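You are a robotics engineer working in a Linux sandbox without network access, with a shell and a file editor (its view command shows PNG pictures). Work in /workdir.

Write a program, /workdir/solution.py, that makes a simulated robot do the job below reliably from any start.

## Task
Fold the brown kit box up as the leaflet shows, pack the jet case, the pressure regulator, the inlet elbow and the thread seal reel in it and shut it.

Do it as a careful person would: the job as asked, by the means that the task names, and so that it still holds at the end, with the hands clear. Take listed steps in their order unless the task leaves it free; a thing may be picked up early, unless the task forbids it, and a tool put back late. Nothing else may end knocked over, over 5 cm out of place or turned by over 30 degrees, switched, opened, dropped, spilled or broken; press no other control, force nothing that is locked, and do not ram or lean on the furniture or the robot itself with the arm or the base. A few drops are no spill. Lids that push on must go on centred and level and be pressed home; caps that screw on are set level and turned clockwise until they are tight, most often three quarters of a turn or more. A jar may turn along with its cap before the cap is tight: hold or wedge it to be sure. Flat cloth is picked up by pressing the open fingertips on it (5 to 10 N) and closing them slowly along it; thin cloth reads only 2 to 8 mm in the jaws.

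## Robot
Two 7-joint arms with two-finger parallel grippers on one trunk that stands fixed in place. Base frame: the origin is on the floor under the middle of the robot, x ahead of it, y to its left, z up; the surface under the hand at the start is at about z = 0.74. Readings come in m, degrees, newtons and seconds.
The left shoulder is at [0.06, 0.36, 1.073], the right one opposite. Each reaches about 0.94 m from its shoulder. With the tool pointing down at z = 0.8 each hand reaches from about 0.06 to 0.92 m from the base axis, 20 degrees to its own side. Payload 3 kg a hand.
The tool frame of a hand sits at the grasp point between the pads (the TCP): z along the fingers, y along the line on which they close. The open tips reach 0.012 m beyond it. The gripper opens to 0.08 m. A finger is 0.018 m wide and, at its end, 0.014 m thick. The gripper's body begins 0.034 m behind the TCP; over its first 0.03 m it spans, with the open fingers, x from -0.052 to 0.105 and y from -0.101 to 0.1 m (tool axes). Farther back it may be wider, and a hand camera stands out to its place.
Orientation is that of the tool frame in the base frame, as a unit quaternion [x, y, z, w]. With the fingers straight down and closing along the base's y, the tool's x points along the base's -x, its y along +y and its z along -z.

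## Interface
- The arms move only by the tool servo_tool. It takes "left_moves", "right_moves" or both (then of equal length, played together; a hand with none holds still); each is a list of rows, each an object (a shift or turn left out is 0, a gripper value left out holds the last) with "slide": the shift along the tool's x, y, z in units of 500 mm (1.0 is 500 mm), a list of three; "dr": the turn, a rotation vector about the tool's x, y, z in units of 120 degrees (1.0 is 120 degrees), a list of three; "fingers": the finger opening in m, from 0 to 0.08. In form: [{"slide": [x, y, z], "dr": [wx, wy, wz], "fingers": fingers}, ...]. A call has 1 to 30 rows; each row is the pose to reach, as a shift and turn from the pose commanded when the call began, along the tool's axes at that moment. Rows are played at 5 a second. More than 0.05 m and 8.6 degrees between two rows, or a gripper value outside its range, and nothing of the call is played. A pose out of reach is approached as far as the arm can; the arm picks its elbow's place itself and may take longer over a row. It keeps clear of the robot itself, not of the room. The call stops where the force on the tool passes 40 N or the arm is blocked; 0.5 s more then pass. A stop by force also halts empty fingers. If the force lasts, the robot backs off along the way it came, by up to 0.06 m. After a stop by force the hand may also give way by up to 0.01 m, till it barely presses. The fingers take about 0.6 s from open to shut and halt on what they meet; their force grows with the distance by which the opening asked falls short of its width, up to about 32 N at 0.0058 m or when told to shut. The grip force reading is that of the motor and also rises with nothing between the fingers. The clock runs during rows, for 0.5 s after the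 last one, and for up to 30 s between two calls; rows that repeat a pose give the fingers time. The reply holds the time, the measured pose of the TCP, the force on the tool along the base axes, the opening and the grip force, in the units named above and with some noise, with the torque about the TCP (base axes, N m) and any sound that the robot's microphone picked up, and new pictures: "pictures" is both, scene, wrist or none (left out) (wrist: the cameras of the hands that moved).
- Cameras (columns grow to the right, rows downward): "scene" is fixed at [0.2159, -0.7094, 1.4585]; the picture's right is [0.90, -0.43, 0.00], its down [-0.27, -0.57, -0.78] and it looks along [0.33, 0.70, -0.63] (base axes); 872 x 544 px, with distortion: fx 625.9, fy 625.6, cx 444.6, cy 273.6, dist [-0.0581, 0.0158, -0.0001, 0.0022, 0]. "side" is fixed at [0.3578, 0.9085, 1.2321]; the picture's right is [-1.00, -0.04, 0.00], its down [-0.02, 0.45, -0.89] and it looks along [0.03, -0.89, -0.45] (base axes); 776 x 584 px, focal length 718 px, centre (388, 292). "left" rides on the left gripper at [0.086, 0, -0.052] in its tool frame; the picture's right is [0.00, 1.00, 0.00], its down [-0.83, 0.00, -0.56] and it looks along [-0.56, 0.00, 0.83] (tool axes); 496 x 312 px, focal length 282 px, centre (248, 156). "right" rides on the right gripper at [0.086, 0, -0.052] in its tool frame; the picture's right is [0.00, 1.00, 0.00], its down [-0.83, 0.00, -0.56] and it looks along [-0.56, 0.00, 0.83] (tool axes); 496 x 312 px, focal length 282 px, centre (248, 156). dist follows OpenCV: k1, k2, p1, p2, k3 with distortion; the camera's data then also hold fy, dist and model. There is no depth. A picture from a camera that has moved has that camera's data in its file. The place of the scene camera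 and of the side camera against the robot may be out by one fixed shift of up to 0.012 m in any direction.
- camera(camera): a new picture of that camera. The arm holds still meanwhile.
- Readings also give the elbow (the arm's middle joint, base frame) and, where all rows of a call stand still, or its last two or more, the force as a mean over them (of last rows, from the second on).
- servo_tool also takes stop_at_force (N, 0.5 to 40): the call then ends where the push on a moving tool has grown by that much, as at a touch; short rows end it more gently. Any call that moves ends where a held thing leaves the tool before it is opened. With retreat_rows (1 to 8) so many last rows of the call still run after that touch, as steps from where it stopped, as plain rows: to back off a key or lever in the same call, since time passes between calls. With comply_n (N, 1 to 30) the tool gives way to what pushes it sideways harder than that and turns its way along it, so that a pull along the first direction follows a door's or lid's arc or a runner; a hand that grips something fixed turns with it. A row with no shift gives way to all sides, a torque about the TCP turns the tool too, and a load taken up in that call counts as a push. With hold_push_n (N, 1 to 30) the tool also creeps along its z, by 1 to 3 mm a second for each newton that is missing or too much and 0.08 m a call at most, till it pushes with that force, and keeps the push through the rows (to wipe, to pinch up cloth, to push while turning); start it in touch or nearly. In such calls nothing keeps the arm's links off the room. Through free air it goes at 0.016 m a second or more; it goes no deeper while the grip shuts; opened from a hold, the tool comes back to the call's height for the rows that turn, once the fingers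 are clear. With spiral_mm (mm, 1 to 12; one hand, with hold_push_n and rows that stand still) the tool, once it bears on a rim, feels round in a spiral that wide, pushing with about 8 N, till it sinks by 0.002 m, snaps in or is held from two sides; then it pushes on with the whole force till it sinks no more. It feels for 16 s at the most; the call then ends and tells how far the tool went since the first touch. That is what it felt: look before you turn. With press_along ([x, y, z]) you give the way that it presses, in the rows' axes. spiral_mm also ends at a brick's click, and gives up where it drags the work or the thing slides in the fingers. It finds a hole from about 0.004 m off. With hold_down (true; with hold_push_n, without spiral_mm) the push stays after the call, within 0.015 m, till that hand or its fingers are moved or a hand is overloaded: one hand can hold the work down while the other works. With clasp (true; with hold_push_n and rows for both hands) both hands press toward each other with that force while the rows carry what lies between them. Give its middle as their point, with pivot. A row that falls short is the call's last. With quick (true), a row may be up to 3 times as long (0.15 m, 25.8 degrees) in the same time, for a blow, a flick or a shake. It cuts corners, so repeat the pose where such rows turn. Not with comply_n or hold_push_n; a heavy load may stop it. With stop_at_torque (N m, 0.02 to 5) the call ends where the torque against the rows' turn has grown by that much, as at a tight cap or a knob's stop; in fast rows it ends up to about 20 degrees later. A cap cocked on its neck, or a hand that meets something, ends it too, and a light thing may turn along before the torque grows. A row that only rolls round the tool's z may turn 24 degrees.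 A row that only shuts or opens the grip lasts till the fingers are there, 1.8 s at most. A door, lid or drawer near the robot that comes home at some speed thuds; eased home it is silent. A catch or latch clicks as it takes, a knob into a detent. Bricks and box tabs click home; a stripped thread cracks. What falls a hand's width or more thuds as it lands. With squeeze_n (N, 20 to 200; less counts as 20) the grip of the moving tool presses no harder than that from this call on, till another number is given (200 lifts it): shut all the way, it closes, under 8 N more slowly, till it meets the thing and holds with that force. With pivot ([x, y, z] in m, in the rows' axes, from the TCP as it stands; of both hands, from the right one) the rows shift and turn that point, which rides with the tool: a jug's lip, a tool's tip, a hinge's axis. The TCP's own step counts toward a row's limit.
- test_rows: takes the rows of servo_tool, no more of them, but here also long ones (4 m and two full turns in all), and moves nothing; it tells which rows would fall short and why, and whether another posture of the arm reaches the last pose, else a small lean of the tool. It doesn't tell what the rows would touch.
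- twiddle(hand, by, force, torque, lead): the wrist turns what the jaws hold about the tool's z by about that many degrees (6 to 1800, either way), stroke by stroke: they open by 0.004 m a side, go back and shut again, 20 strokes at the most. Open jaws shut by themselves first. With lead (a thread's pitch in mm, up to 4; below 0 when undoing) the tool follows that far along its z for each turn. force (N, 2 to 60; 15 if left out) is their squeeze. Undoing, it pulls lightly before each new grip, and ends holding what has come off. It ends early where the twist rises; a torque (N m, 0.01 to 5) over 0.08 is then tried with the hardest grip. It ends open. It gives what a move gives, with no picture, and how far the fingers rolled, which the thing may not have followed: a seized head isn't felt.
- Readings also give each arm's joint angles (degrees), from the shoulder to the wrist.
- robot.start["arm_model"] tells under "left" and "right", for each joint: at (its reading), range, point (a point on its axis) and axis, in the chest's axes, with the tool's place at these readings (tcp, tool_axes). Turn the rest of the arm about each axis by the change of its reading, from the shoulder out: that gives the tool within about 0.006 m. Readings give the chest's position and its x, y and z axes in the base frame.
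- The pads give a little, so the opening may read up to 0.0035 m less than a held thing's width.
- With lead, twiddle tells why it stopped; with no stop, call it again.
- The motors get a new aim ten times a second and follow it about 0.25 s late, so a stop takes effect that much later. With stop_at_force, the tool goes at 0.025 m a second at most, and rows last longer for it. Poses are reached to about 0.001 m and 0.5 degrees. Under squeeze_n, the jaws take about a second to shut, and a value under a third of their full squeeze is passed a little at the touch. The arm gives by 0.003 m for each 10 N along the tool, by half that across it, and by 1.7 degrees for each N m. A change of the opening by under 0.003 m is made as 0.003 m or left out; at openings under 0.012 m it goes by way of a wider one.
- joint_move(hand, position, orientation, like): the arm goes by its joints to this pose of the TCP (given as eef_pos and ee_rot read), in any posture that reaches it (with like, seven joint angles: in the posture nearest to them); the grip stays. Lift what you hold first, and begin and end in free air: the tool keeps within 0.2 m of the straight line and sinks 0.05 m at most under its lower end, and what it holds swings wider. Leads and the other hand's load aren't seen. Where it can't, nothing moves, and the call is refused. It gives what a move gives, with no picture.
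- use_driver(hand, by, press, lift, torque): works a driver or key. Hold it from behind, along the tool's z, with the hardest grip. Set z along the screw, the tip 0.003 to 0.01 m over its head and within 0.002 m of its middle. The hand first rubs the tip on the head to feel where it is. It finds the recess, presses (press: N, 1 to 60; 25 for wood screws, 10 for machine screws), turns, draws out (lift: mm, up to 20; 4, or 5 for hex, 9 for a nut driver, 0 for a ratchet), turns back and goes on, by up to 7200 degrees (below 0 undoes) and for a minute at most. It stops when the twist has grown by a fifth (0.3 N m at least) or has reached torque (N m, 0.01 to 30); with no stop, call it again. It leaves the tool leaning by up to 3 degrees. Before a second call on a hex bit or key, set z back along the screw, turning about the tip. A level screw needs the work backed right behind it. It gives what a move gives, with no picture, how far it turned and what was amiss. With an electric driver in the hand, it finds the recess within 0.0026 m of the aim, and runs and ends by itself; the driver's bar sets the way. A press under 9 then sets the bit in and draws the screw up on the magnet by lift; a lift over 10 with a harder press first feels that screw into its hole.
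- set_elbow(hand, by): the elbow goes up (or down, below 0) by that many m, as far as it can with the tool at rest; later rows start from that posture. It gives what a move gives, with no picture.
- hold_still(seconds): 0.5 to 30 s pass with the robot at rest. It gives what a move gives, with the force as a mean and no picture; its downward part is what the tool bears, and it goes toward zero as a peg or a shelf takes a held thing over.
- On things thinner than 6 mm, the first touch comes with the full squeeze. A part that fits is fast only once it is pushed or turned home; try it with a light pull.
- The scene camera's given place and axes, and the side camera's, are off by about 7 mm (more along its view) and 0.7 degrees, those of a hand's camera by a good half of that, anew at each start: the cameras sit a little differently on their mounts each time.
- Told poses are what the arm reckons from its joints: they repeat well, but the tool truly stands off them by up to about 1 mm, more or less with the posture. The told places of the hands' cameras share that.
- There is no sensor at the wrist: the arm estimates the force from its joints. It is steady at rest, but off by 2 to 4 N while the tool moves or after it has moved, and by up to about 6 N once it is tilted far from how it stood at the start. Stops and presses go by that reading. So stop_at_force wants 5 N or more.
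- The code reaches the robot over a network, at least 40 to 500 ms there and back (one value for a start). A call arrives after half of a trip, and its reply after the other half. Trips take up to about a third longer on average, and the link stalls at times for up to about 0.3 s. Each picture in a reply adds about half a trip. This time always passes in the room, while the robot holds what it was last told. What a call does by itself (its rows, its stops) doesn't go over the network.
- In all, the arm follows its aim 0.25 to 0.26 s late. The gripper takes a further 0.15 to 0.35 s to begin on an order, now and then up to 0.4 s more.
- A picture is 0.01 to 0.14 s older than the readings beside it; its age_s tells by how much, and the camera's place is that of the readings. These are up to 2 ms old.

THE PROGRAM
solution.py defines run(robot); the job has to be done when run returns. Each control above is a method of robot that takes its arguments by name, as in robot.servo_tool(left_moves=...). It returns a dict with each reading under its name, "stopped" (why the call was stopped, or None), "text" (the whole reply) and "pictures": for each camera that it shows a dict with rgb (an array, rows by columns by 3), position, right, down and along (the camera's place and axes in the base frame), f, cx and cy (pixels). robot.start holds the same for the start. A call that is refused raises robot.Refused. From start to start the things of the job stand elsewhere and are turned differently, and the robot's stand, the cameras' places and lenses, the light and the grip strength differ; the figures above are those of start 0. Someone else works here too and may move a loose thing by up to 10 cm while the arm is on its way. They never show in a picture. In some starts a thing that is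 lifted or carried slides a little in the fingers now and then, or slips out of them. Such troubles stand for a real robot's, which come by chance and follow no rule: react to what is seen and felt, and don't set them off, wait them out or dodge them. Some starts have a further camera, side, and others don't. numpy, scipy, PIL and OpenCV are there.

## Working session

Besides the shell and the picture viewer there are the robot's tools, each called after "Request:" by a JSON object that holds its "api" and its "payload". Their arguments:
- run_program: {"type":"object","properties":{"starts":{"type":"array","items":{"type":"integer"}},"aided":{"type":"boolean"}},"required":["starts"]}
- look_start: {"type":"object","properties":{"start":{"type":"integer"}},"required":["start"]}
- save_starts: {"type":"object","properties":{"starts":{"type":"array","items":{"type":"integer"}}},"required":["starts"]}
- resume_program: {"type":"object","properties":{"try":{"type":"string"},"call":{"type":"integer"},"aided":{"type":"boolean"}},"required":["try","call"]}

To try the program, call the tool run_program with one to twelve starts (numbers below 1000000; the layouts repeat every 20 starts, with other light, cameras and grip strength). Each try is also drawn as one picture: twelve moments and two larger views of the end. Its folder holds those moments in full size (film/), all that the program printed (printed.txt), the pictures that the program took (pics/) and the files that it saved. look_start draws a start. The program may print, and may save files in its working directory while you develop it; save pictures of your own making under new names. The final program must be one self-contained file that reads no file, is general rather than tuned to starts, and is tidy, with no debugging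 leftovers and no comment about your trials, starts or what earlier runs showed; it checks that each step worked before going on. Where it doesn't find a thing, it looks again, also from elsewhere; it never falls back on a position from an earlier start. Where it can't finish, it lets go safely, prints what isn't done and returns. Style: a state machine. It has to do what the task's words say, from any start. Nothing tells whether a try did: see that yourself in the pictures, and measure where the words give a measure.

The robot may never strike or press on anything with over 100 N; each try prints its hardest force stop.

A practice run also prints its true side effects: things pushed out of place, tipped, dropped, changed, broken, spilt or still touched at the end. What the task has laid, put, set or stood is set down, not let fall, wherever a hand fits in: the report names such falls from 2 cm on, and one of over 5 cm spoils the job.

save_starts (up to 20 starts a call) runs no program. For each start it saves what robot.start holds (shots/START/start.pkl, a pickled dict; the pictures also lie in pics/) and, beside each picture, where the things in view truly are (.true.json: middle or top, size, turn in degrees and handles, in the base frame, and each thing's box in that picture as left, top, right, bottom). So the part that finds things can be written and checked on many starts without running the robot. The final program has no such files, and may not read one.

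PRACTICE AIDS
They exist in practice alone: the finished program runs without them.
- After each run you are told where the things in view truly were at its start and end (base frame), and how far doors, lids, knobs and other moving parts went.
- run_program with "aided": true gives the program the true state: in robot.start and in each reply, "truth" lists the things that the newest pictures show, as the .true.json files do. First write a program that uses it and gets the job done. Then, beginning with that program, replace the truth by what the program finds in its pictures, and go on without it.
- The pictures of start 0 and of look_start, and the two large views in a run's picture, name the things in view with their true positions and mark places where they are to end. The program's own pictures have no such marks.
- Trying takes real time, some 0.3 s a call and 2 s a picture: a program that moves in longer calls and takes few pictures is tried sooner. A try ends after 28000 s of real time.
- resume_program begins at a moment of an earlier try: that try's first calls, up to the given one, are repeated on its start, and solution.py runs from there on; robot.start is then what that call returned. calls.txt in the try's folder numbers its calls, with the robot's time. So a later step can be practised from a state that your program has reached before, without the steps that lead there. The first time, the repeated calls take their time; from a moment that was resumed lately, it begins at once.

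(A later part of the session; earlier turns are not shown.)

```bash
cd /workdir && cat p3_vision.py p4_site.py
```

```text
# ---------------------------------------------------------------- pictures

CAMERA_PLACE = vec(0.086, 0, -0.052)                            # a hand camera in its tool frame
CAMERA_AXES = np.array([(0, 1, 0), (-0.83, 0, -0.56), (-0.56, 0, 0.83)]).T
MOUNT_ERROR = [0.003, 0.003, 0.006, 0.006, 0.006, 0.006]       # m and rad, in the camera's axes


class View:
    """One picture of a hand camera.  mounts holds the measured error of each camera's mount."""

    def __init__(self, picture, hand, mounts, opening):
        self.hand, self.mounts = hand, mounts
        self.told_place = np.array(picture['position'], float)
        self.told_axes = np.column_stack([picture[k] for k in ('right', 'down', 'along')])
        self.focal = vec(picture['f'], picture.get('fy', picture['f']))
        self.middle = vec(picture['cx'], picture['cy']) - 0.5
        self.dist = picture.get('dist')
        self.rgb = cv2.GaussianBlur(np.asarray(picture['rgb'], np.float32), (0, 0), 0.6)
        self.shape = self.rgb.shape[:2]
        red, green, blue = np.moveaxis(self.rgb + 1, 2, 0)
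        self.warmth = np.log(red / green)
        self.yellow = np.log(green / blue)
        self.table = (self.warmth < -0.33) & (self.yellow > -0.03)
        self.card = (self.warmth > 0.04) & (self.warmth < 0.62) & (self.yellow > 0.1) & (self.yellow < 0.8)
        self.contrast = red - 0.8 * green
        self.clear = self.past_fingers(opening)

    def past_fingers(self, opening):
        """Mask of the pixels that the hand's own fingers leave free."""
        mask = np.ones(self.shape, np.uint8)
        for s in (1, -1):
            corners = np.array([(x, s * (opening / 2 + y), z) for z, wide, thick in ((0.016, 0.012, 0.018), (-0.025, 0.017, 0.035))
                                for x in (-wide, wide) for y in (-0.005, thick)])
            local = (corners - CAMERA_PLACE) @ CAMERA_AXES
            cv2.fillConvexPoly(mask, cv2.convexHull(np.int32(local[:, :2] / local[:, 2:] * self.focal + self.middle)), 0)
        return mask.astype(bool)

    def camera(self, mount=None):
        mount = self.mounts[self.hand] if mount is None else mount
        return self.told_place + self.told_axes @ mount[:3], self.told_axes @ cv2.Rodrigues(mount[3:])[0]

    def project(self, points, mount=None):
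        """Pixels of base-frame points, and how far in front of the camera they are."""
        place, axes = self.camera(mount)
        local = (points - place) @ axes
        flat = local[..., :2] / np.maximum(local[..., 2:], 0.005)
        if self.dist is not None:
            k1, k2, p1, p2, k3 = self.dist
            x, y = np.moveaxis(flat, -1, 0)
            r2 = np.minimum(x * x + y * y, 2.0)
            k = 1 + r2 * (k1 + r2 * (k2 + r2 * k3))
            flat = np.stack([x * k + 2 * p1 * x * y + p2 * (r2 + 2 * x * x),
                             y * k + 2 * p2 * x * y + p1 * (r2 + 2 * y * y)], -1)
        return flat * self.focal + self.middle, local[..., 2]

    def silhouette(self, box):
        """Mask of the pixels that the box would cover."""
        place, axes = self.camera()
        mask = np.zeros(self.shape, np.uint8)
        for slab in box.slabs().values():
            faces = [clip_behind(face, place + 0.02 * axes[:, 2], axes[:, 2]) for face in slab]
            corners = np.vstack(faces)
            if len(corners) >= 3:
                hull = cv2.convexHull(np.int32(self.project(corners)[0] * 16))
                cv2.fillConvexPoly(mask, hull, 1, shift=4)
        return mask


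def clip_behind(polygon, point, normal):
    """The part of a polygon that lies in front of a plane."""
    ahead = (polygon - point) @ normal
    if ahead.min() >= 0:
        return polygon
    kept = []
    for a, b, da, db in zip(polygon, np.roll(polygon, -1, axis=0), ahead, np.roll(ahead, -1)):
        if da >= 0:
            kept.append(a)
        if da * db < 0:
            kept.append(a + (b - a) * da / (da - db))
    return np.array(kept).reshape(-1, 3)


def sample(image, pixels, outside=0.0):
    pixels = np.float32(pixels)
    return cv2.remap(np.float32(image), pixels[..., 0], pixels[..., 1], cv2.INTER_LINEAR, borderValue=outside)


def match_outline(view, box, reach):
    """Pair points of the model's outline with card-to-table edges up to reach metres away.

    Returns, for each panel: flat points, edge pixels, edge normals, metres per pixel."""
    mask = view.silhouette(box)
    matches = {}
    for name, (axes, shift) in box.frames().items():
        rim = RIMS[name]
        flat = np.stack([np.concatenate([rim, np.full(rim.shape[:2] + (1,), z)], -1) for z in (0, CARD)], 1)
        pixels, depth = view.project(flat @ axes.T + shift)
        along = pixels[:, 0, 1] - pixels[:, 0, 0]
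        normal = along[:, ::-1] * (1, -1) / (np.linalg.norm(along, axis=1, keepdims=True) + 1e-9)
        rows = np.tile(np.arange(len(rim)), 2)
        normal = np.vstack([normal, -normal])
        face = np.argmax(np.einsum('nfk,nk->nf', pixels[rows, :, 0], normal), axis=1)
        flat, pixels, depth = flat[rows, face, 0], pixels[rows, face, 0], depth[rows, face, 0]
        probe = sample(mask, pixels[:, None] + normal[:, None] * vec(-3.5, -1.5, 2, 4)[:, None], 0.5)
        keep = (probe[:, :2].min(1) > 0.6) & (probe[:, 2:].max(1) < 0.4) & (depth > 0.04)
        if not keep.any():
            continue
        flat, pixels, normal, scale = flat[keep], pixels[keep], normal[keep], depth[keep] / view.focal[0]
        span = int(reach / scale.min()) + 6
        steps = np.arange(-span, span + 1)
        line = pixels[:, None] + normal[:, None] * steps[:, None]
        contrast, card, table = (sample(image, line) for image in (view.contrast, view.card, view.table))
        before, after = contrast[:, 4:-5], contrast[:, 5:-4]
        edge = ((before > 0) & (after <= 0) & (np.maximum(card[:, :-9], card[:, 2:-7]) > 0.5)
                & (np.minimum(table[:, 7:-2], table[:, 9:]) > 0.5))
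        offset = steps[4:-5] + before / np.maximum(before - after, 1e-6)
        distance = np.where(edge, np.abs(offset), np.inf)
        best = np.argmin(distance, axis=1)
        rows = np.arange(len(best))
        found = distance[rows, best] <= reach / scale + 1
        if found.any():
            seen = pixels + normal * offset[rows, best][:, None]
            matches[name] = (flat[found], seen[found], normal[found], scale[found])
    return matches


def fit_box(views, box, slack, reaches=(0.012, 0.006, 0.003, 0.002), calibrate=()):
    """Adjust the entries of box.state named in slack (name: expected error) to the pictures.

    The mounts of the hands in calibrate are adjusted along with them.  Returns the box, the
    remaining uncertainty of each entry and the number of edge points that agree."""
    names = list(slack)
    mounts = views[0].mounts
    spread = np.concatenate([list(slack.values())] + [MOUNT_ERROR for _ in calibrate])
    prior = np.concatenate([[box.state[n] for n in names]] + [np.zeros(6) for _ in calibrate])
    values = np.concatenate([prior[:len(names)]] + [mounts[hand] for hand in calibrate])

    def unpack(v):
        own = dict(zip(calibrate, v[len(names):].reshape(-1, 6)))
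        return box.but(dict(zip(names, v))), own

    def misfit(v):
        model, own = unpack(v)
        frames = model.frames()
        parts = [np.zeros(0)]
        for view, found in zip(views, matches):
            if found:
                points = np.vstack([m[0] @ frames[n][0].T + frames[n][1] for n, m in found.items()])
                seen, normal, scale = (np.concatenate([m[k] for m in found.values()]) for k in (1, 2, 3))
                gap = np.sum((view.project(points, own.get(view.hand))[0] - seen) * normal, axis=1)
                parts.append(gap * scale / np.hypot(0.0005, 0.6 * scale))
        return np.concatenate(parts)

    for reach in reaches:
        matches = [match_outline(view, unpack(values)[0], reach) for view in views]
        for _ in range(3):
            gaps = misfit(values)
            slopes = np.column_stack([(misfit(values + step) - gaps) / 0.01 for step in np.diag(spread * 0.01)])
            weights = 0.2 / (1 + (gaps / max(1.5, reach / 0.002)) ** 2) ** 2
            normal = slopes.T @ (slopes * weights[:, None]) + np.eye(len(values))
            pull = slopes.T @ (weights * gaps) + (values - prior) / spread
            values = values - spread * np.linalg.solve(normal, pull)
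        mounts.update(unpack(values)[1])
    doubt = spread * np.sqrt(np.diag(np.linalg.inv(normal)))
    return unpack(values)[0], dict(zip(names, doubt)), int(np.sum(np.abs(misfit(values)) < 2))


def scan_crease(views, box, name, low, high):
    """The angle of a crease that explains the pictures best; of equally good ones, that nearest to box's."""
    angles = np.arange(low, high + 1, 3.0)
    costs = np.abs(angles - box.state[name]) * 0.5
    for view in views:
        masks = np.array([view.silhouette(box.but({name: angle})) for angle in angles], bool)
        open_to_doubt = masks.any(0) & ~masks.all(0) & view.clear
        covered = masks[:, open_to_doubt]
        costs += (covered & view.table[open_to_doubt]).sum(1) + (~covered & view.card[open_to_doubt]).sum(1)
    return box.but({name: float(angles[np.argmin(costs)])})


def share_of_table(views, box):
    """The share of the model's silhouette in which the pictures show bare table."""
    masks = [(cv2.erode(view.silhouette(box), np.ones((5, 5))) > 0) & view.clear for view in views]
    return sum(view.table[mask].sum() for view, mask in zip(views, masks)) / max(1, sum(m.sum() for m in masks))


# ---------------------------------------------------------------- the table, the leaflet and the parts

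class Grid:
    """A level raster: rows along the base's x, columns along its y."""

    def __init__(self, low, high, cell):
        self.low, self.cell = vec(*low), cell
        self.points = np.stack(np.meshgrid(*[np.arange(a, b, cell) for a, b in zip(low, high)], indexing='ij'), -1)
        self.shape = self.points.shape[:2]

    def pixels(self, view, height):
        points = np.concatenate([self.points, np.full(self.shape + (1,), TABLE + height)], -1)
        return view.project(points)[0]

    def index(self, points):
        """(column, row) of points, as OpenCV counts."""
        return ((np.asarray(points)[..., :2] - self.low) / self.cell)[..., ::-1]

    def paint(self, polygons):
        mask = np.zeros(self.shape, np.uint8)
        for polygon in polygons:
            cv2.fillPoly(mask, [np.int32(self.index(polygon) * 16)], 1, shift=4)
        return mask

    def distance_to(self, mask):
        return cv2.distanceTransform(np.uint8(mask == 0), cv2.DIST_L2, 5) * self.cell

    def read(self, image, points):
        index = self.index(points)
        return sample(image, index if index.ndim == 3 else index.reshape(1, -1, 2)).reshape(index.shape[:-1])


ROOM = Grid((0.0, -0.95), (1.05, 0.95), 0.004)


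def footprint(box):
    return [face for slab in box.slabs().values() for face in slab]


def rectangle(x0, x1, y0, y1):
    return np.array([(x0, y0, 0), (x1, y0, 0), (x1, y1, 0), (x0, y1, 0)], float)


def best_match(score, grid, outlines, band):
    """Slide each outline (polygons about the origin) over score; returns (merit, index, place)."""
    reach = max(np.abs(polygon[:, :2]).max() for outline in outlines for polygon in outline) + band
    half = int(reach / grid.cell) + 1
    stencil = Grid((-half * grid.cell,) * 2, ((half + 0.5) * grid.cell,) * 2, grid.cell)
    padded = cv2.copyMakeBorder(np.float32(score), half, half, half, half, cv2.BORDER_CONSTANT, value=0)
    best = (-np.inf, 0, None)
    for index, outline in enumerate(outlines):
        inside = stencil.paint(outline)
        around = (stencil.distance_to(inside) < band) & (inside == 0)
        template = np.float32(inside / inside.sum() - around / around.sum()) / 2
        _, merit, _, (column, row) = cv2.minMaxLoc(cv2.matchTemplate(padded, template, cv2.TM_CCORR))
        if merit > best[0]:
            best = (merit, index, grid.points[row, column])
    return best


def search_box(views, shapes):
    """Look for the box anywhere on the table; shapes are its possible flips and turns."""
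    score, seen = np.zeros(ROOM.shape), np.full(ROOM.shape, 1e-6)
    for view in views:
        pixels = ROOM.pixels(view, 0.3 * shapes[0].height())
        score += sample(view.clear * np.where(view.card, 1.0, np.where(view.table, -1.0, -0.4)), pixels)
        seen += sample(view.clear, pixels)
    shapes = [shape.but({'x': 0, 'y': 0}) for shape in shapes]
    merit, index, (x, y) = best_match(score / seen, ROOM, [footprint(shape) for shape in shapes], 0.03)
    if merit < 0.45:
        raise Trouble('the box is not to be seen')
    return shapes[index].but({'x': x, 'y': y})


class Site:
    """Where the table top and the leaflet's stand are."""

    def __init__(self, views, box):
        green = np.uint8(np.any([sample(view.table & view.clear, ROOM.pixels(view, 0)) > 0.5 for view in views], 0))
        green = cv2.morphologyEx(green, cv2.MORPH_OPEN, np.ones((3, 3)))
        _, labels, stats, _ = cv2.connectedComponentsWithStats(green)
        large = np.isin(labels, 1 + np.flatnonzero(stats[1:, cv2.CC_STAT_AREA] > 0.25 * stats[1:, cv2.CC_STAT_AREA].max()))
        top = cv2.fillConvexPoly(np.zeros(ROOM.shape, np.uint8), cv2.convexHull(cv2.findNonZero(np.uint8(large))), 1)
        self.to_edge = ROOM.distance_to(top == 0)
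        seen = np.any([sample(view.clear, ROOM.pixels(view, 0)) > 0.5 for view in views], 0)
        taken = (self.to_edge > 0.012) & seen & (green == 0) & (ROOM.distance_to(ROOM.paint(footprint(box))) > 0.008)
        core = cv2.morphologyEx(np.uint8(taken), cv2.MORPH_OPEN, np.ones((19, 19)))
        self.to_stand = ROOM.distance_to(taken & (ROOM.distance_to(core) < 0.04))

    def work_place(self, flip):
        """The pose in which both hands can work all round the box."""
        shape = Box(0, -0.05 * flip, 0, flip)
        rim = np.vstack([np.linspace((x, -0.2, 0), (x, 0.33, 0), 40) for x in (-0.15, 0.15)])
        best = None
        for x in np.arange(0.38, 0.66, 0.004):
            points = shape.but({'x': x}).world(rim)
            cost = (abs(x - 0.54) + 30 * max(0, 0.065 - ROOM.read(self.to_stand, points).min())
                    + 6 * max(0, 0.015 - ROOM.read(self.to_edge - ROOM.distance_to(self.to_edge > 0), points).min()))
            if best is None or cost < best[0]:
                best = (cost, x)
        return shape.but({'x': best[1]})


def disc(radius):
    return np.array([(radius * cos(a), radius * sin(a), 0) for a in range(0, 360, 20)])


class Kind(NamedTuple):
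    outline: list           # polygons, seen from above
    area: float
    seen_at: float          # height at which that outline shows
    period: float           # degrees after which it looks the same
    width: float            # between the fingers
    grips: list             # (point, direction in which the fingers close), in the outline's frame
    slot: tuple             # its place in the box
    across: bool            # there the fingers close along the box's x, else along its y


PARTS = {
    'jet case': Kind([rectangle(-0.03, 0.03, -0.018, 0.018)], 0.0023, 0.011, 180, 0.036,
                     [((0, 0), 90)], (-0.043, -0.026), False),
    'pressure regulator': Kind([rectangle(-0.02, 0.02, -0.02, 0.02), rectangle(-0.033, 0.033, -0.007, 0.007)],
                               0.002, 0.016, 180, 0.040, [((0, 0), 90)], (0.041, -0.026), False),
    'inlet elbow': Kind([rectangle(-0.022, 0.022, -0.022, -0.003), rectangle(-0.022, -0.003, -0.022, 0.022)],
                        0.0013, 0.012, 360, 0.042, [((0, -0.008), 0), ((-0.008, 0), 90)], (-0.040, 0.032), True),
    'thread seal reel': Kind([disc(0.025)], 0.0022, 0.010, 1, 0.050,
                             [((0, 0), angle) for angle in range(0, 180, 15)], (0.040, 0.032), True)}


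def foreign(view, box):
    """Mask of the pixels that show neither the table nor the box's card."""
    own = cv2.dilate(view.silhouette(box), np.ones((7, 7))) > 0
    card = view.card & own
    if card.sum() > 200:
        warmth, yellow = np.median(view.warmth[card]), np.median(view.yellow[card])
        card = own & (np.abs(view.warmth - warmth) < 0.09) & (np.abs(view.yellow - yellow) < 0.22)
    dim = view.rgb.max(2) < 0.3 * np.median(view.rgb.max(2))
    return (view.warmth > -0.25) & ~card & ~(dim & own) & view.clear


def name_by_colour(warmth, yellow):
    if np.mean((warmth > 0.5) & (yellow < 0.2 * warmth)) > 0.1:
        return 'pressure regulator'
    if np.mean((yellow > 0.55) & (yellow > 2 * warmth)) > 0.3:
        return 'thread seal reel'
    if np.mean((warmth > 0.33) & (yellow < 1.3 * warmth)) > 0.12:
        return 'jet case'
    if np.mean(yellow > 0.15) > 0.4:
        return 'inlet elbow'
    return None


def match_part(kind, points):
    """How well a kind's outline covers a blob's points, and its place and turn then."""
    patch = Grid((-0.06, -0.06), (0.06, 0.06), 0.001)
    outside = patch.distance_to(patch.paint(kind.outline))
    centre = patch.points[outside == 0].mean(0)
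    best = (np.inf, None, None)
    for turn in np.arange(0.0, kind.period, 2):
        axes = rot(Z, turn)[:2, :2]
        place = points.mean(0) - axes @ centre
        stray = np.sqrt(np.mean(patch.read(outside, np.clip((points - place) @ axes, -0.058, 0.058)) ** 2))
        if stray < best[0]:
            best = (stray, place, turn)
    return best


def find_parts(view, box, site, grid):
    """name: (misfit, place, turn) of each part that a picture shows within grid."""
    height = 0.011
    pixels = grid.pixels(view, height)
    clear = sample(view.clear, pixels) > 0.99
    on_table = (ROOM.read(site.to_edge, grid.points) > 0.008) & (ROOM.read(site.to_stand, grid.points) > 0.008)
    odd = np.uint8((sample(foreign(view, box), pixels) > 0.5) & on_table)
    odd = cv2.morphologyEx(odd, cv2.MORPH_OPEN, np.ones((2 * round(0.0028 / grid.cell) + 1,) * 2))
    warmth, yellow = sample(view.warmth, pixels), sample(view.yellow, pixels)
    camera = view.camera()[0]
    found = {}
    for contour in cv2.findContours(odd, cv2.RETR_EXTERNAL, cv2.CHAIN_APPROX_NONE)[0]:
        blob = cv2.fillPoly(np.zeros_like(odd), [contour], 1)
        whole = clear[cv2.dilate(blob, np.ones((3, 3))) > 0].all()
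        blob = blob > 0
        name = name_by_colour(warmth[blob], yellow[blob])
        if name and whole and 0.5 < blob.sum() * grid.cell ** 2 / PARTS[name].area < 2.0:
            misfit, place, turn = match_part(PARTS[name], grid.points[blob])
            place = place + (camera[:2] - place) * (PARTS[name].seen_at - height) / (camera[2] - TABLE - height)
            if misfit < found.get(name, (0.006,))[0]:
                found[name] = (misfit, place, turn)
    return found
```

```bash
cd /workdir && cat lib1.py
```

```text
import numpy as np, cv2
from scipy.spatial.transform import Rotation as Rot
np.set_printoptions(precision=4,suppress=True,linewidth=200)
def unit(v):
    v=np.asarray(v,float); return v/np.linalg.norm(v)
def frame(z,x):
    z=unit(z); x=np.asarray(x,float); x=unit(x-z*(x@z)); return np.column_stack([x,np.cross(z,x),z])
def rot(axis,deg): return Rot.from_rotvec(unit(axis)*np.radians(deg)).as_matrix()
def cs(a): return np.cos(np.radians(a)),np.sin(np.radians(a))
X,Y,Z=np.eye(3)
V=lambda *a: np.array(a,float)
TIP=0.0122
SH={'left side':'LS','right side':'RS','left front ear':'LFE','right front ear':'RFE','left back ear':'LBE','right back ear':'RBE','front wall':'FW','wall top':'WT','inner wall':'IW','back wall':'BW','lid':'LID','lid flap':'FL','left lid wing':'LW','right lid wing':'RW'}
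class Bot:
    def __init__(s,robot,C=(0.565,-0.047),yaw=10):
        s.r=robot; s.last=robot.start; s.n=0
        s.cmd={h:s.pose(h) for h in('left','right')}
        s.setbox(C,yaw)
    def setbox(s,C,yaw): s.C=V(C[0],C[1],0.74); s.RB=rot(Z,yaw); s.yaw=yaw
    def pose(s,h): return np.array(s.last[h+'_eef_pos']),Rot.from_quat(s.last[h+'_ee_rot']).as_matrix()
    def F(s,h): return (s.RB.T@np.array(s.last[h+'_force'])).round(1)
    def at(s,p,R,off=(0,0,TIP)):
        "world pose with the tool point off at box point p, box orientation R"
        return (s.C+s.RB@(np.array(p,float)-R@np.array(off,float)),s.RB@R)
    def path(s,step=0.04,rs=8.0,log=False,**kw):
        "waypoints (p,R[,g[,step]])"
        P={h:[s.cmd[h]]+list(kw.pop(h)) for h in('left','right') if h in kw}
        rows={h:[] for h in P}
        for i in range(len(next(iter(P.values())))-1):
            n=1
            for h,w in P.items():
                st=w[i+1][3] if len(w[i+1])>3 else step
                n=max(n,np.ceil(np.linalg.norm(w[i+1][0]-w[i][0])/st-1e-6),np.ceil(np.degrees(Rot.from_matrix(w[i][1].T@w[i+1][1]).magnitude())/rs))
            for h,w in P.items():
                rv=Rot.from_matrix(w[i][1].T@w[i+1][1]).as_rotvec()
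                for k in range(1,int(n)+1):
                    rows[h].append((w[i][0]+(w[i+1][0]-w[i][0])*k/n,w[i][1]@Rot.from_rotvec(rv*k/n).as_matrix(),w[i+1][2] if len(w[i+1])>2 else None))
        N=len(next(iter(rows.values()))); a=0
        while a<N:
            e=min(N,a+30)
            for h in P:
                for k in range(a,e):
                    if Rot.from_matrix(s.cmd[h][1].T@rows[h][k][1]).magnitude()>2.0: e=min(e,k);break
            args={}
            for h in P:
                p0,R0=s.cmd[h]; L=[]
                for p,R,g in rows[h][a:e]:
                    d={'slide':list(R0.T@(p-p0)/0.5),'dr':list(np.degrees(Rot.from_matrix(R0.T@R).as_rotvec())/120)}
                    if g is not None: d['fingers']=float(g)
                    L.append(d)
                args[h+'_moves']=L
            s.last=s.r.servo_tool(**args,**kw); s.n+=1
            bad=False
            for h in P:
                s.cmd[h]=rows[h][e-1][:2]
                p,R=s.pose(h); dp=s.RB.T@(p-s.cmd[h][0]); dr=np.degrees(Rot.from_matrix(R.T@s.cmd[h][1]).magnitude())
                short=not s.last['stopped'] and (np.linalg.norm(dp)>0.02 or dr>6 or 'fell short' in s.last['text'])
                if log or short: print(' ',h[0],'err',(dp*1000).round(1),round(dr,1),'F',s.F(h),'w',s.last[h+'_gripper_width'])
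                if short:
                    bad=True; p0,R0=p,R; P1,R1=s.cmd[h]
                    t=s.r.test_rows(**{h+'_moves':[{'slide':list(R0.T@(P1-p0)/0.5),'dr':list(np.degrees(Rot.from_matrix(R0.T@R1).as_rotvec())/120)}]}); s.n+=1
                    print('SHORT',s.last[h+'_joint angles'],t['text'][:300])
                if s.last['stopped'] or 'hold_push_n' in kw or short: s.cmd[h]=(p,R)
            s.snd(s.last)
            if s.last['stopped']:
                if 'as was asked' not in s.last['stopped']:
                    print('STOP',s.last['clock'],s.last['stopped'][:130],{h:s.RB.T@(s.pose(h)[0]-s.C) for h in P})
                    s.cmd={h:s.pose(h) for h in s.cmd}
                return False
            if bad: return False
            a=e
        return True
    def snd(s,r):
        L=[l for l in r['text'].split('\n') if not l.startswith(('left','right','chest','clock','stopped','stops'))]
        if L: print('  TXT',str(L)[:200])
    def wait(s,t): s.last=s.r.hold_still(seconds=t); s.n+=1; s.snd(s.last)
    def sync(s,h): s.cmd[h]=s.pose(h)
    def go(s,h,*w,**kw): return s.path(**{h:w},**kw)
    def by(s,h,d,g=None,**kw): return s.go(h,(s.cmd[h][0]+s.RB@np.array(d),s.cmd[h][1],g),**kw)
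    def grip(s,h,g,**kw): return s.by(h,[0,0,0],g=g,**kw)
    def see(s,tag='',cams=('scene',),upd=False):
        T={}
        for c in cams:
            r=s.r.camera(camera=c); s.n+=1
            T.update({t['name'].replace('brown kit box ',''):t for t in r['truth']})
        B=T.get('brown kit box')
        if B and upd: s.setbox(B['centre'],B['yaw'])
        s.T=T; s.A={SH[n]:t['now'] for n,t in T.items() if n in SH}
        print(f"#{s.n} {tag} t{s.last['clock']:.0f}",B and (B['centre'],B['yaw'],B['tilt']),' '.join(f'{n}={a:.0f}' for n,a in sorted(s.A.items()) if abs(a)>0.5))
        return s.A
def hold(b,h,p,R,off,press=0.008):
    p=V(*p)
    b.go(h,b.at(p+0.07*Z,R,off)+(0.08,),b.at(p+0.008*Z,R,off)); b.sync(h)
    b.go(h,b.at(p+0.002*Z,R,off)+(None,0.002),b.at(p-0.002*Z,R,off)+(None,0.001),b.at(p-press*Z,R,off)+(None,0.002),log=True)
def home(b,h,pose,like=(8,0,4,130,0,50,10)):
    b.last=b.r.joint_move(hand=h,position=list(pose[0]),orientation=list(Rot.from_matrix(pose[1]).as_quat()),like=list(like)); b.n+=1; b.cmd[h]=pose[:2]
    print(' home',b.last[h+'_joint angles'],b.last['stopped'])
```

```bash
cd /workdir && for f in f1 f2 f3 f4 f5; do echo "#### $f"; cat $f.py; done
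```

```text
#### f1
def fold(b,h,hinge,out,L,cam,top=178,rpush=None):
    "pad-lift a flat panel and fold it right over. hinge point, outward direction, panel length"
    hinge=V(*hinge); out=V(*out)
    R=rot(np.cross(Z,out),1.8)@frame(-Z,cam)
    sg=np.sign(R[:,1]@out); off=(0,0.04*sg,TIP)
    P=lambda u,z,st=0.04: b.at(hinge+out*u+Z*(z+0.0005),R,off)+(0.08,st)
    r=L-0.005
    b.go(h,P(L+0.007,0.09),P(L+0.007,0.01)); b.sync(h)
    def stroke(a1):
        b.go(h,P(L+0.007,0.003,0.01),P(L+0.007,-0.001,0.001),P(r+0.001,-0.001,0.002),*[P(r*cs(a)[0],r*cs(a)[1],0.01) for a in np.linspace(0,a1,int(a1/5)+1)],log=True)
    for k in range(3):
        stroke(50); A=b.see('s',('right',))
        if A.get('RS' if out[0]>0 else 'LS',0)>35: break
        b.go(h,P(L+0.007,0.04))
    rp=rpush or L-0.012
    b.go(h,P(0.6*L*0.9,0.62*L,0.008),P(0.001,rp,0.008),*[P(rp*cs(a)[0]+0.001*cs(a)[1],0.001+rp*cs(a)[1]-0.001*cs(a)[0],0.008) for a in np.linspace(90,165,7)],log=True)
    b.see('165')
    return P
def run(robot):
    b=Bot(robot)
    RL=rot(X,-40)@frame(-Z,-Y)
    b.go('right',b.at((0.1,-0.1,0.12),frame(-Z,-Y)))
    for sx in (1,-1):
        hold(b,'left',(-0.02*sx,0.122,0.002),RL,(-0.0088,0,TIP),0.009)
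        P=fold(b,'right',(0.096*sx,0.025,0),(sx,0,0),0.05,-Y)
        for z in (0.006,0.002,-0.002):
            b.go('right',P(-0.038,z,0.002),log=True); b.see(z,('right',))
        for k in range(2):
            b.go('right',*[P(0.042*cs(a)[0]+0.002,0.004+0.042*cs(a)[1],0.015) for a in np.linspace(165,60,6)]); b.see('rel',('right',))
            if k==0 and sx>0:
                b.go('right',*[P(0.038*cs(a)[0],0.002+0.038*cs(a)[1],0.012) for a in np.linspace(75,170,7)],P(-0.038,0.0,0.002),log=True); b.see('again',('right',))
            else: break
        b.by('right',[0,0,0.06]); b.by('left',[0,0,0.05])
        b.see('done',upd=True)
#### f2
DOWN=frame(-Z,-X)
def ear(b,h,sx,sy,top=155,g=0.004):
    def P(e,z=0.028,g=g,st=0.02,rho=0.043):
        d=V(-sx*cs(e)[1],sy*cs(e)[0],0)
        return b.at(V(sx*0.096,sy*0.075,z)+rho*d,frame(-Z,d*sx))+(g,st)
    b.go(h,P(-10,0.1,0.06,0.04),P(-10,0.06,0.06,0.04)); b.sync(h)
    b.go(h,P(-10,g=0.06)); b.go(h,P(-5)); b.see('grip',(h,))
    b.go(h,*[P(e) for e in np.linspace(0,90,7)],log=True); b.see('e90',(h,))
    b.go(h,*[P(e) for e in np.linspace(90,top-10,5)],log=True); b.see('e',(h,))
    b.go(h,P(top),log=True); b.see('e',(h,))
    b.r.hold_still(seconds=1.0); b.n+=1
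    b.go(h,*[P(e) for e in np.linspace(top,88,5)]); b.go(h,P(88,g=0.03)); b.go(h,P(88,0.1,0.03)); b.see('rel',(h,))
def run(robot):
    b=Bot(robot); b.see('start',upd=True)
    b.go('right',b.at((0,-0.16,0.12),frame(-Z,-Y)))
    RL=rot(X,-40)@frame(-Z,-Y)
    hold(b,'left',(0,0.122,0.002),RL,(-0.0088,0,TIP),0.007)
    ear(b,'right',1,-1); ear(b,'right',-1,-1,165)
    b.see('front ears',upd=True)
    b.by('left',[0,0,0.08]); b.go('left',b.at((0,0.25,0.15),DOWN))
    b.go('right',b.at((0,-0.13,0.1),rot(X,40)@frame(-Z,Y)))
    hold(b,'right',(0,-0.122,0.002),rot(X,40)@frame(-Z,Y),(-0.0088,0,TIP),0.007)
    ear(b,'left',1,1,160,0.0); ear(b,'left',-1,1,160,0.006)
    b.by('right',[0,0,0.08]); b.go('left',b.at((0,0.25,0.15),DOWN)); b.go('right',b.at((0,-0.2,0.12),DOWN))
    b.see('ears',('scene','side'),upd=True)
#### f3
DOWN=frame(-Z,-X)
def run(robot):
    b=Bot(robot); b.see('start',upd=True); h='right'
    RL=rot(X,-40)@frame(-Z,-Y)
    hold(b,'left',(0,0.122,0.002),RL,(-0.0088,0,TIP),0.008)
    R=rot(X,1.8)@DOWN
    P=lambda y,z,st=0.04: b.at((0,y,z+0.0005),R,(0,-0.04,TIP))+(0.08,st)
    arc=lambda a,r: P(-0.078-r*cs(a)[0],r*cs(a)[1],0.01)
    b.go(h,P(-0.191,0.09),P(-0.191,0.01)); b.sync(h)
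    for k in range(3):
        b.go(h,P(-0.191,0.003,0.01),P(-0.191,-0.001,0.001),P(-0.181,-0.001,0.002),log=True)
        b.go(h,*[arc(a,0.102) for a in np.linspace(0,20,5)])
        b.go(h,*[arc(a,0.101) for a in np.linspace(25,45,5)],log=True)
        A=b.see('lift',('right',))
        if A.get('FW',0)>15: break
        b.go(h,P(-0.191,0.09))
    b.go(h,arc(55,0.088),arc(70,0.08),arc(88,0.075),log=True); b.see('push',('right',))
    b.go(h,P(-0.13,0.07,0.02),P(-0.17,0.07),P(-0.2,0.13),P(-0.25,0.13)); b.see('rel',('right',))
    def Q(y,z,t,w,st=0.008): return b.at((0,y,z),rot(X,t)@DOWN,(0,-w/2,TIP))+(w,st)
    b.go(h,Q(-0.25,0.1,35,0.04,0.04),Q(-0.22,0.03,35,0.04,0.04))
    b.go(h,Q(-0.15,0.03,35,0.04),Q(-0.125,0.035,35,0.04),Q(-0.10,0.035,35,0.04),Q(-0.081,0.032,35,0.04),Q(-0.081,0.03,15,0.04),Q(-0.081,0.024,0,0.034),Q(-0.081,0.018,0,0.024),log=True); b.see('v6',('right',))
    for k in range(3):
        b.go(h,Q(-0.080,0.018,0,0.012)[:2]+(0.0,)); b.r.hold_still(seconds=1); b.n+=1; b.grip(h,0.0,log=True); b.see('v7',('right',))
        if b.last['right_gripper_width']<0.011: break
        b.by(h,[0,0,0.003],log=True); b.see('up',('right',))
        if b.last['right_gripper_width']<0.011: break
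        b.go(h,Q(-0.081,0.018,0,0.024))
    b.grip(h,0.03); b.by(h,[0,0,0.07]); b.by('left',[0,0,0.07]); b.see('end',('right',))
#### f4
DOWN=frame(-Z,-X)
def run(robot):
    b=Bot(robot); h='right'; b.setbox((0.554,-0.036),20)
    def Q(y,z,t,w,st=0.008): return b.at((0,y,z),rot(X,t)@DOWN,(0,-w/2,TIP))+(w,st)
    def s(t):
        b.wait(0.5); b.grip(h,0.0,log=True); b.see(t,('right',))
    b.go(h,Q(-0.081,0.014,0,0.024))
    b.go(h,Q(-0.080,0.014,0,0.012)[:2]+(0.0,)); s('low')
    b.go(h,Q(-0.081,0.015,-5,0.008)[:2]+(0.0,)); s('tilt')
    b.go(h,Q(-0.083,0.016,-10,0.008)[:2]+(0.0,)); s('tilt2')
    b.by(h,[0,0,-0.005]); s('down')
    b.grip(h,0.03); b.by(h,[0,0,0.07]); b.see('end',('right',))
    b.go(h,b.at((0,-0.075,0.07),DOWN)+(0.0,)); b.go(h,b.at((0,-0.075,0.057),DOWN)+(0.0,0.004),b.at((0,-0.075,0.044),DOWN)+(0.0,0.001),log=True); b.see('press',('right',))
    b.by(h,[0,0,0.04]); b.see('end',('right',))
#### f5
DOWN=frame(-Z,-X)
def lift(b,h,hinge,out,L,cam,name,w=0.08,a1=50):
    hinge=V(*hinge); out=V(*out)
    R=rot(np.cross(Z,out),np.degrees(0.0025/w))@frame(-Z,cam)
    sg=np.sign(R[:,1]@out); off=(0,w/2*sg,TIP)
    P=lambda u,z,st=0.04: b.at(hinge+out*u+Z*(z+0.0005),R,off)+(w,st)
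    r=L-0.005
    b.go(h,P(L+0.007,0.09),P(L+0.007,0.01)); b.sync(h)
    for k in range(3):
        b.go(h,P(L+0.007,0.003,0.01),P(L+0.007,-0.001,0.001),P(r+0.001,-0.001,0.002),*[P(r*cs(a)[0],r*cs(a)[1],0.01) for a in np.linspace(0,a1,int(a1/5)+1)],log=True)
        A=b.see('s',(h,))
        if A.get(name,0)>30: break
        b.go(h,P(L+0.007,0.04))
    return P
def over(b,h,P,L,zs):
    rp=L-0.011
    b.go(h,P(0.54*L,0.62*L,0.008),P(0.001,rp,0.008),*[P(rp*cs(a)[0]+0.001*cs(a)[1],0.001+rp*cs(a)[1]-0.001*cs(a)[0],0.008) for a in np.linspace(90,155,6)],log=True)
    b.see('155',(h,))
    for z in zs:
        b.go(h,P(-rp,z,0.002),log=True); b.see(z,(h,))
    b.wait(1.0)
    b.go(h,*[P((rp+0.003)*cs(a)[0]+0.002,0.004+(rp+0.003)*cs(a)[1],0.015) for a in np.linspace(165,65,6)],P(0.02,0.09)); b.see('rel',(h,))
def run(robot):
    b=Bot(robot); b.setbox((0.555,-0.036),20)
    b.by('left',[0,0,0.08])
    RL=rot(X,-40)@frame(-Z,-Y); RR=rot(X,40)@frame(-Z,Y)
    for sx in (1,-1):
        hold(b,'left',(0,0.295,0.002),RL,(-0.0088,0,TIP),0.009)
        if sx>0: b.go('right',b.at((0,0.1,0.12),frame(-Z,-Y)))
        P=lift(b,'right',(0.0917*sx,0.195,0),(sx,0,0),0.043,-Y,'RW' if sx>0 else 'LW')
        over(b,'right',P,0.043,(0.012,) if sx>0 else (0.009,0.005,0.001))
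        b.by('left',[0,0,0.02]); b.see('done',('scene',),upd=True)
    b.by('left',[0,0,0.08])
    b.go('right',b.at((0,0.1,0.15),DOWN)); b.go('left',b.at((0,0.35,0.15),DOWN)); b.see('wings',('scene','side'),upd=True)
```

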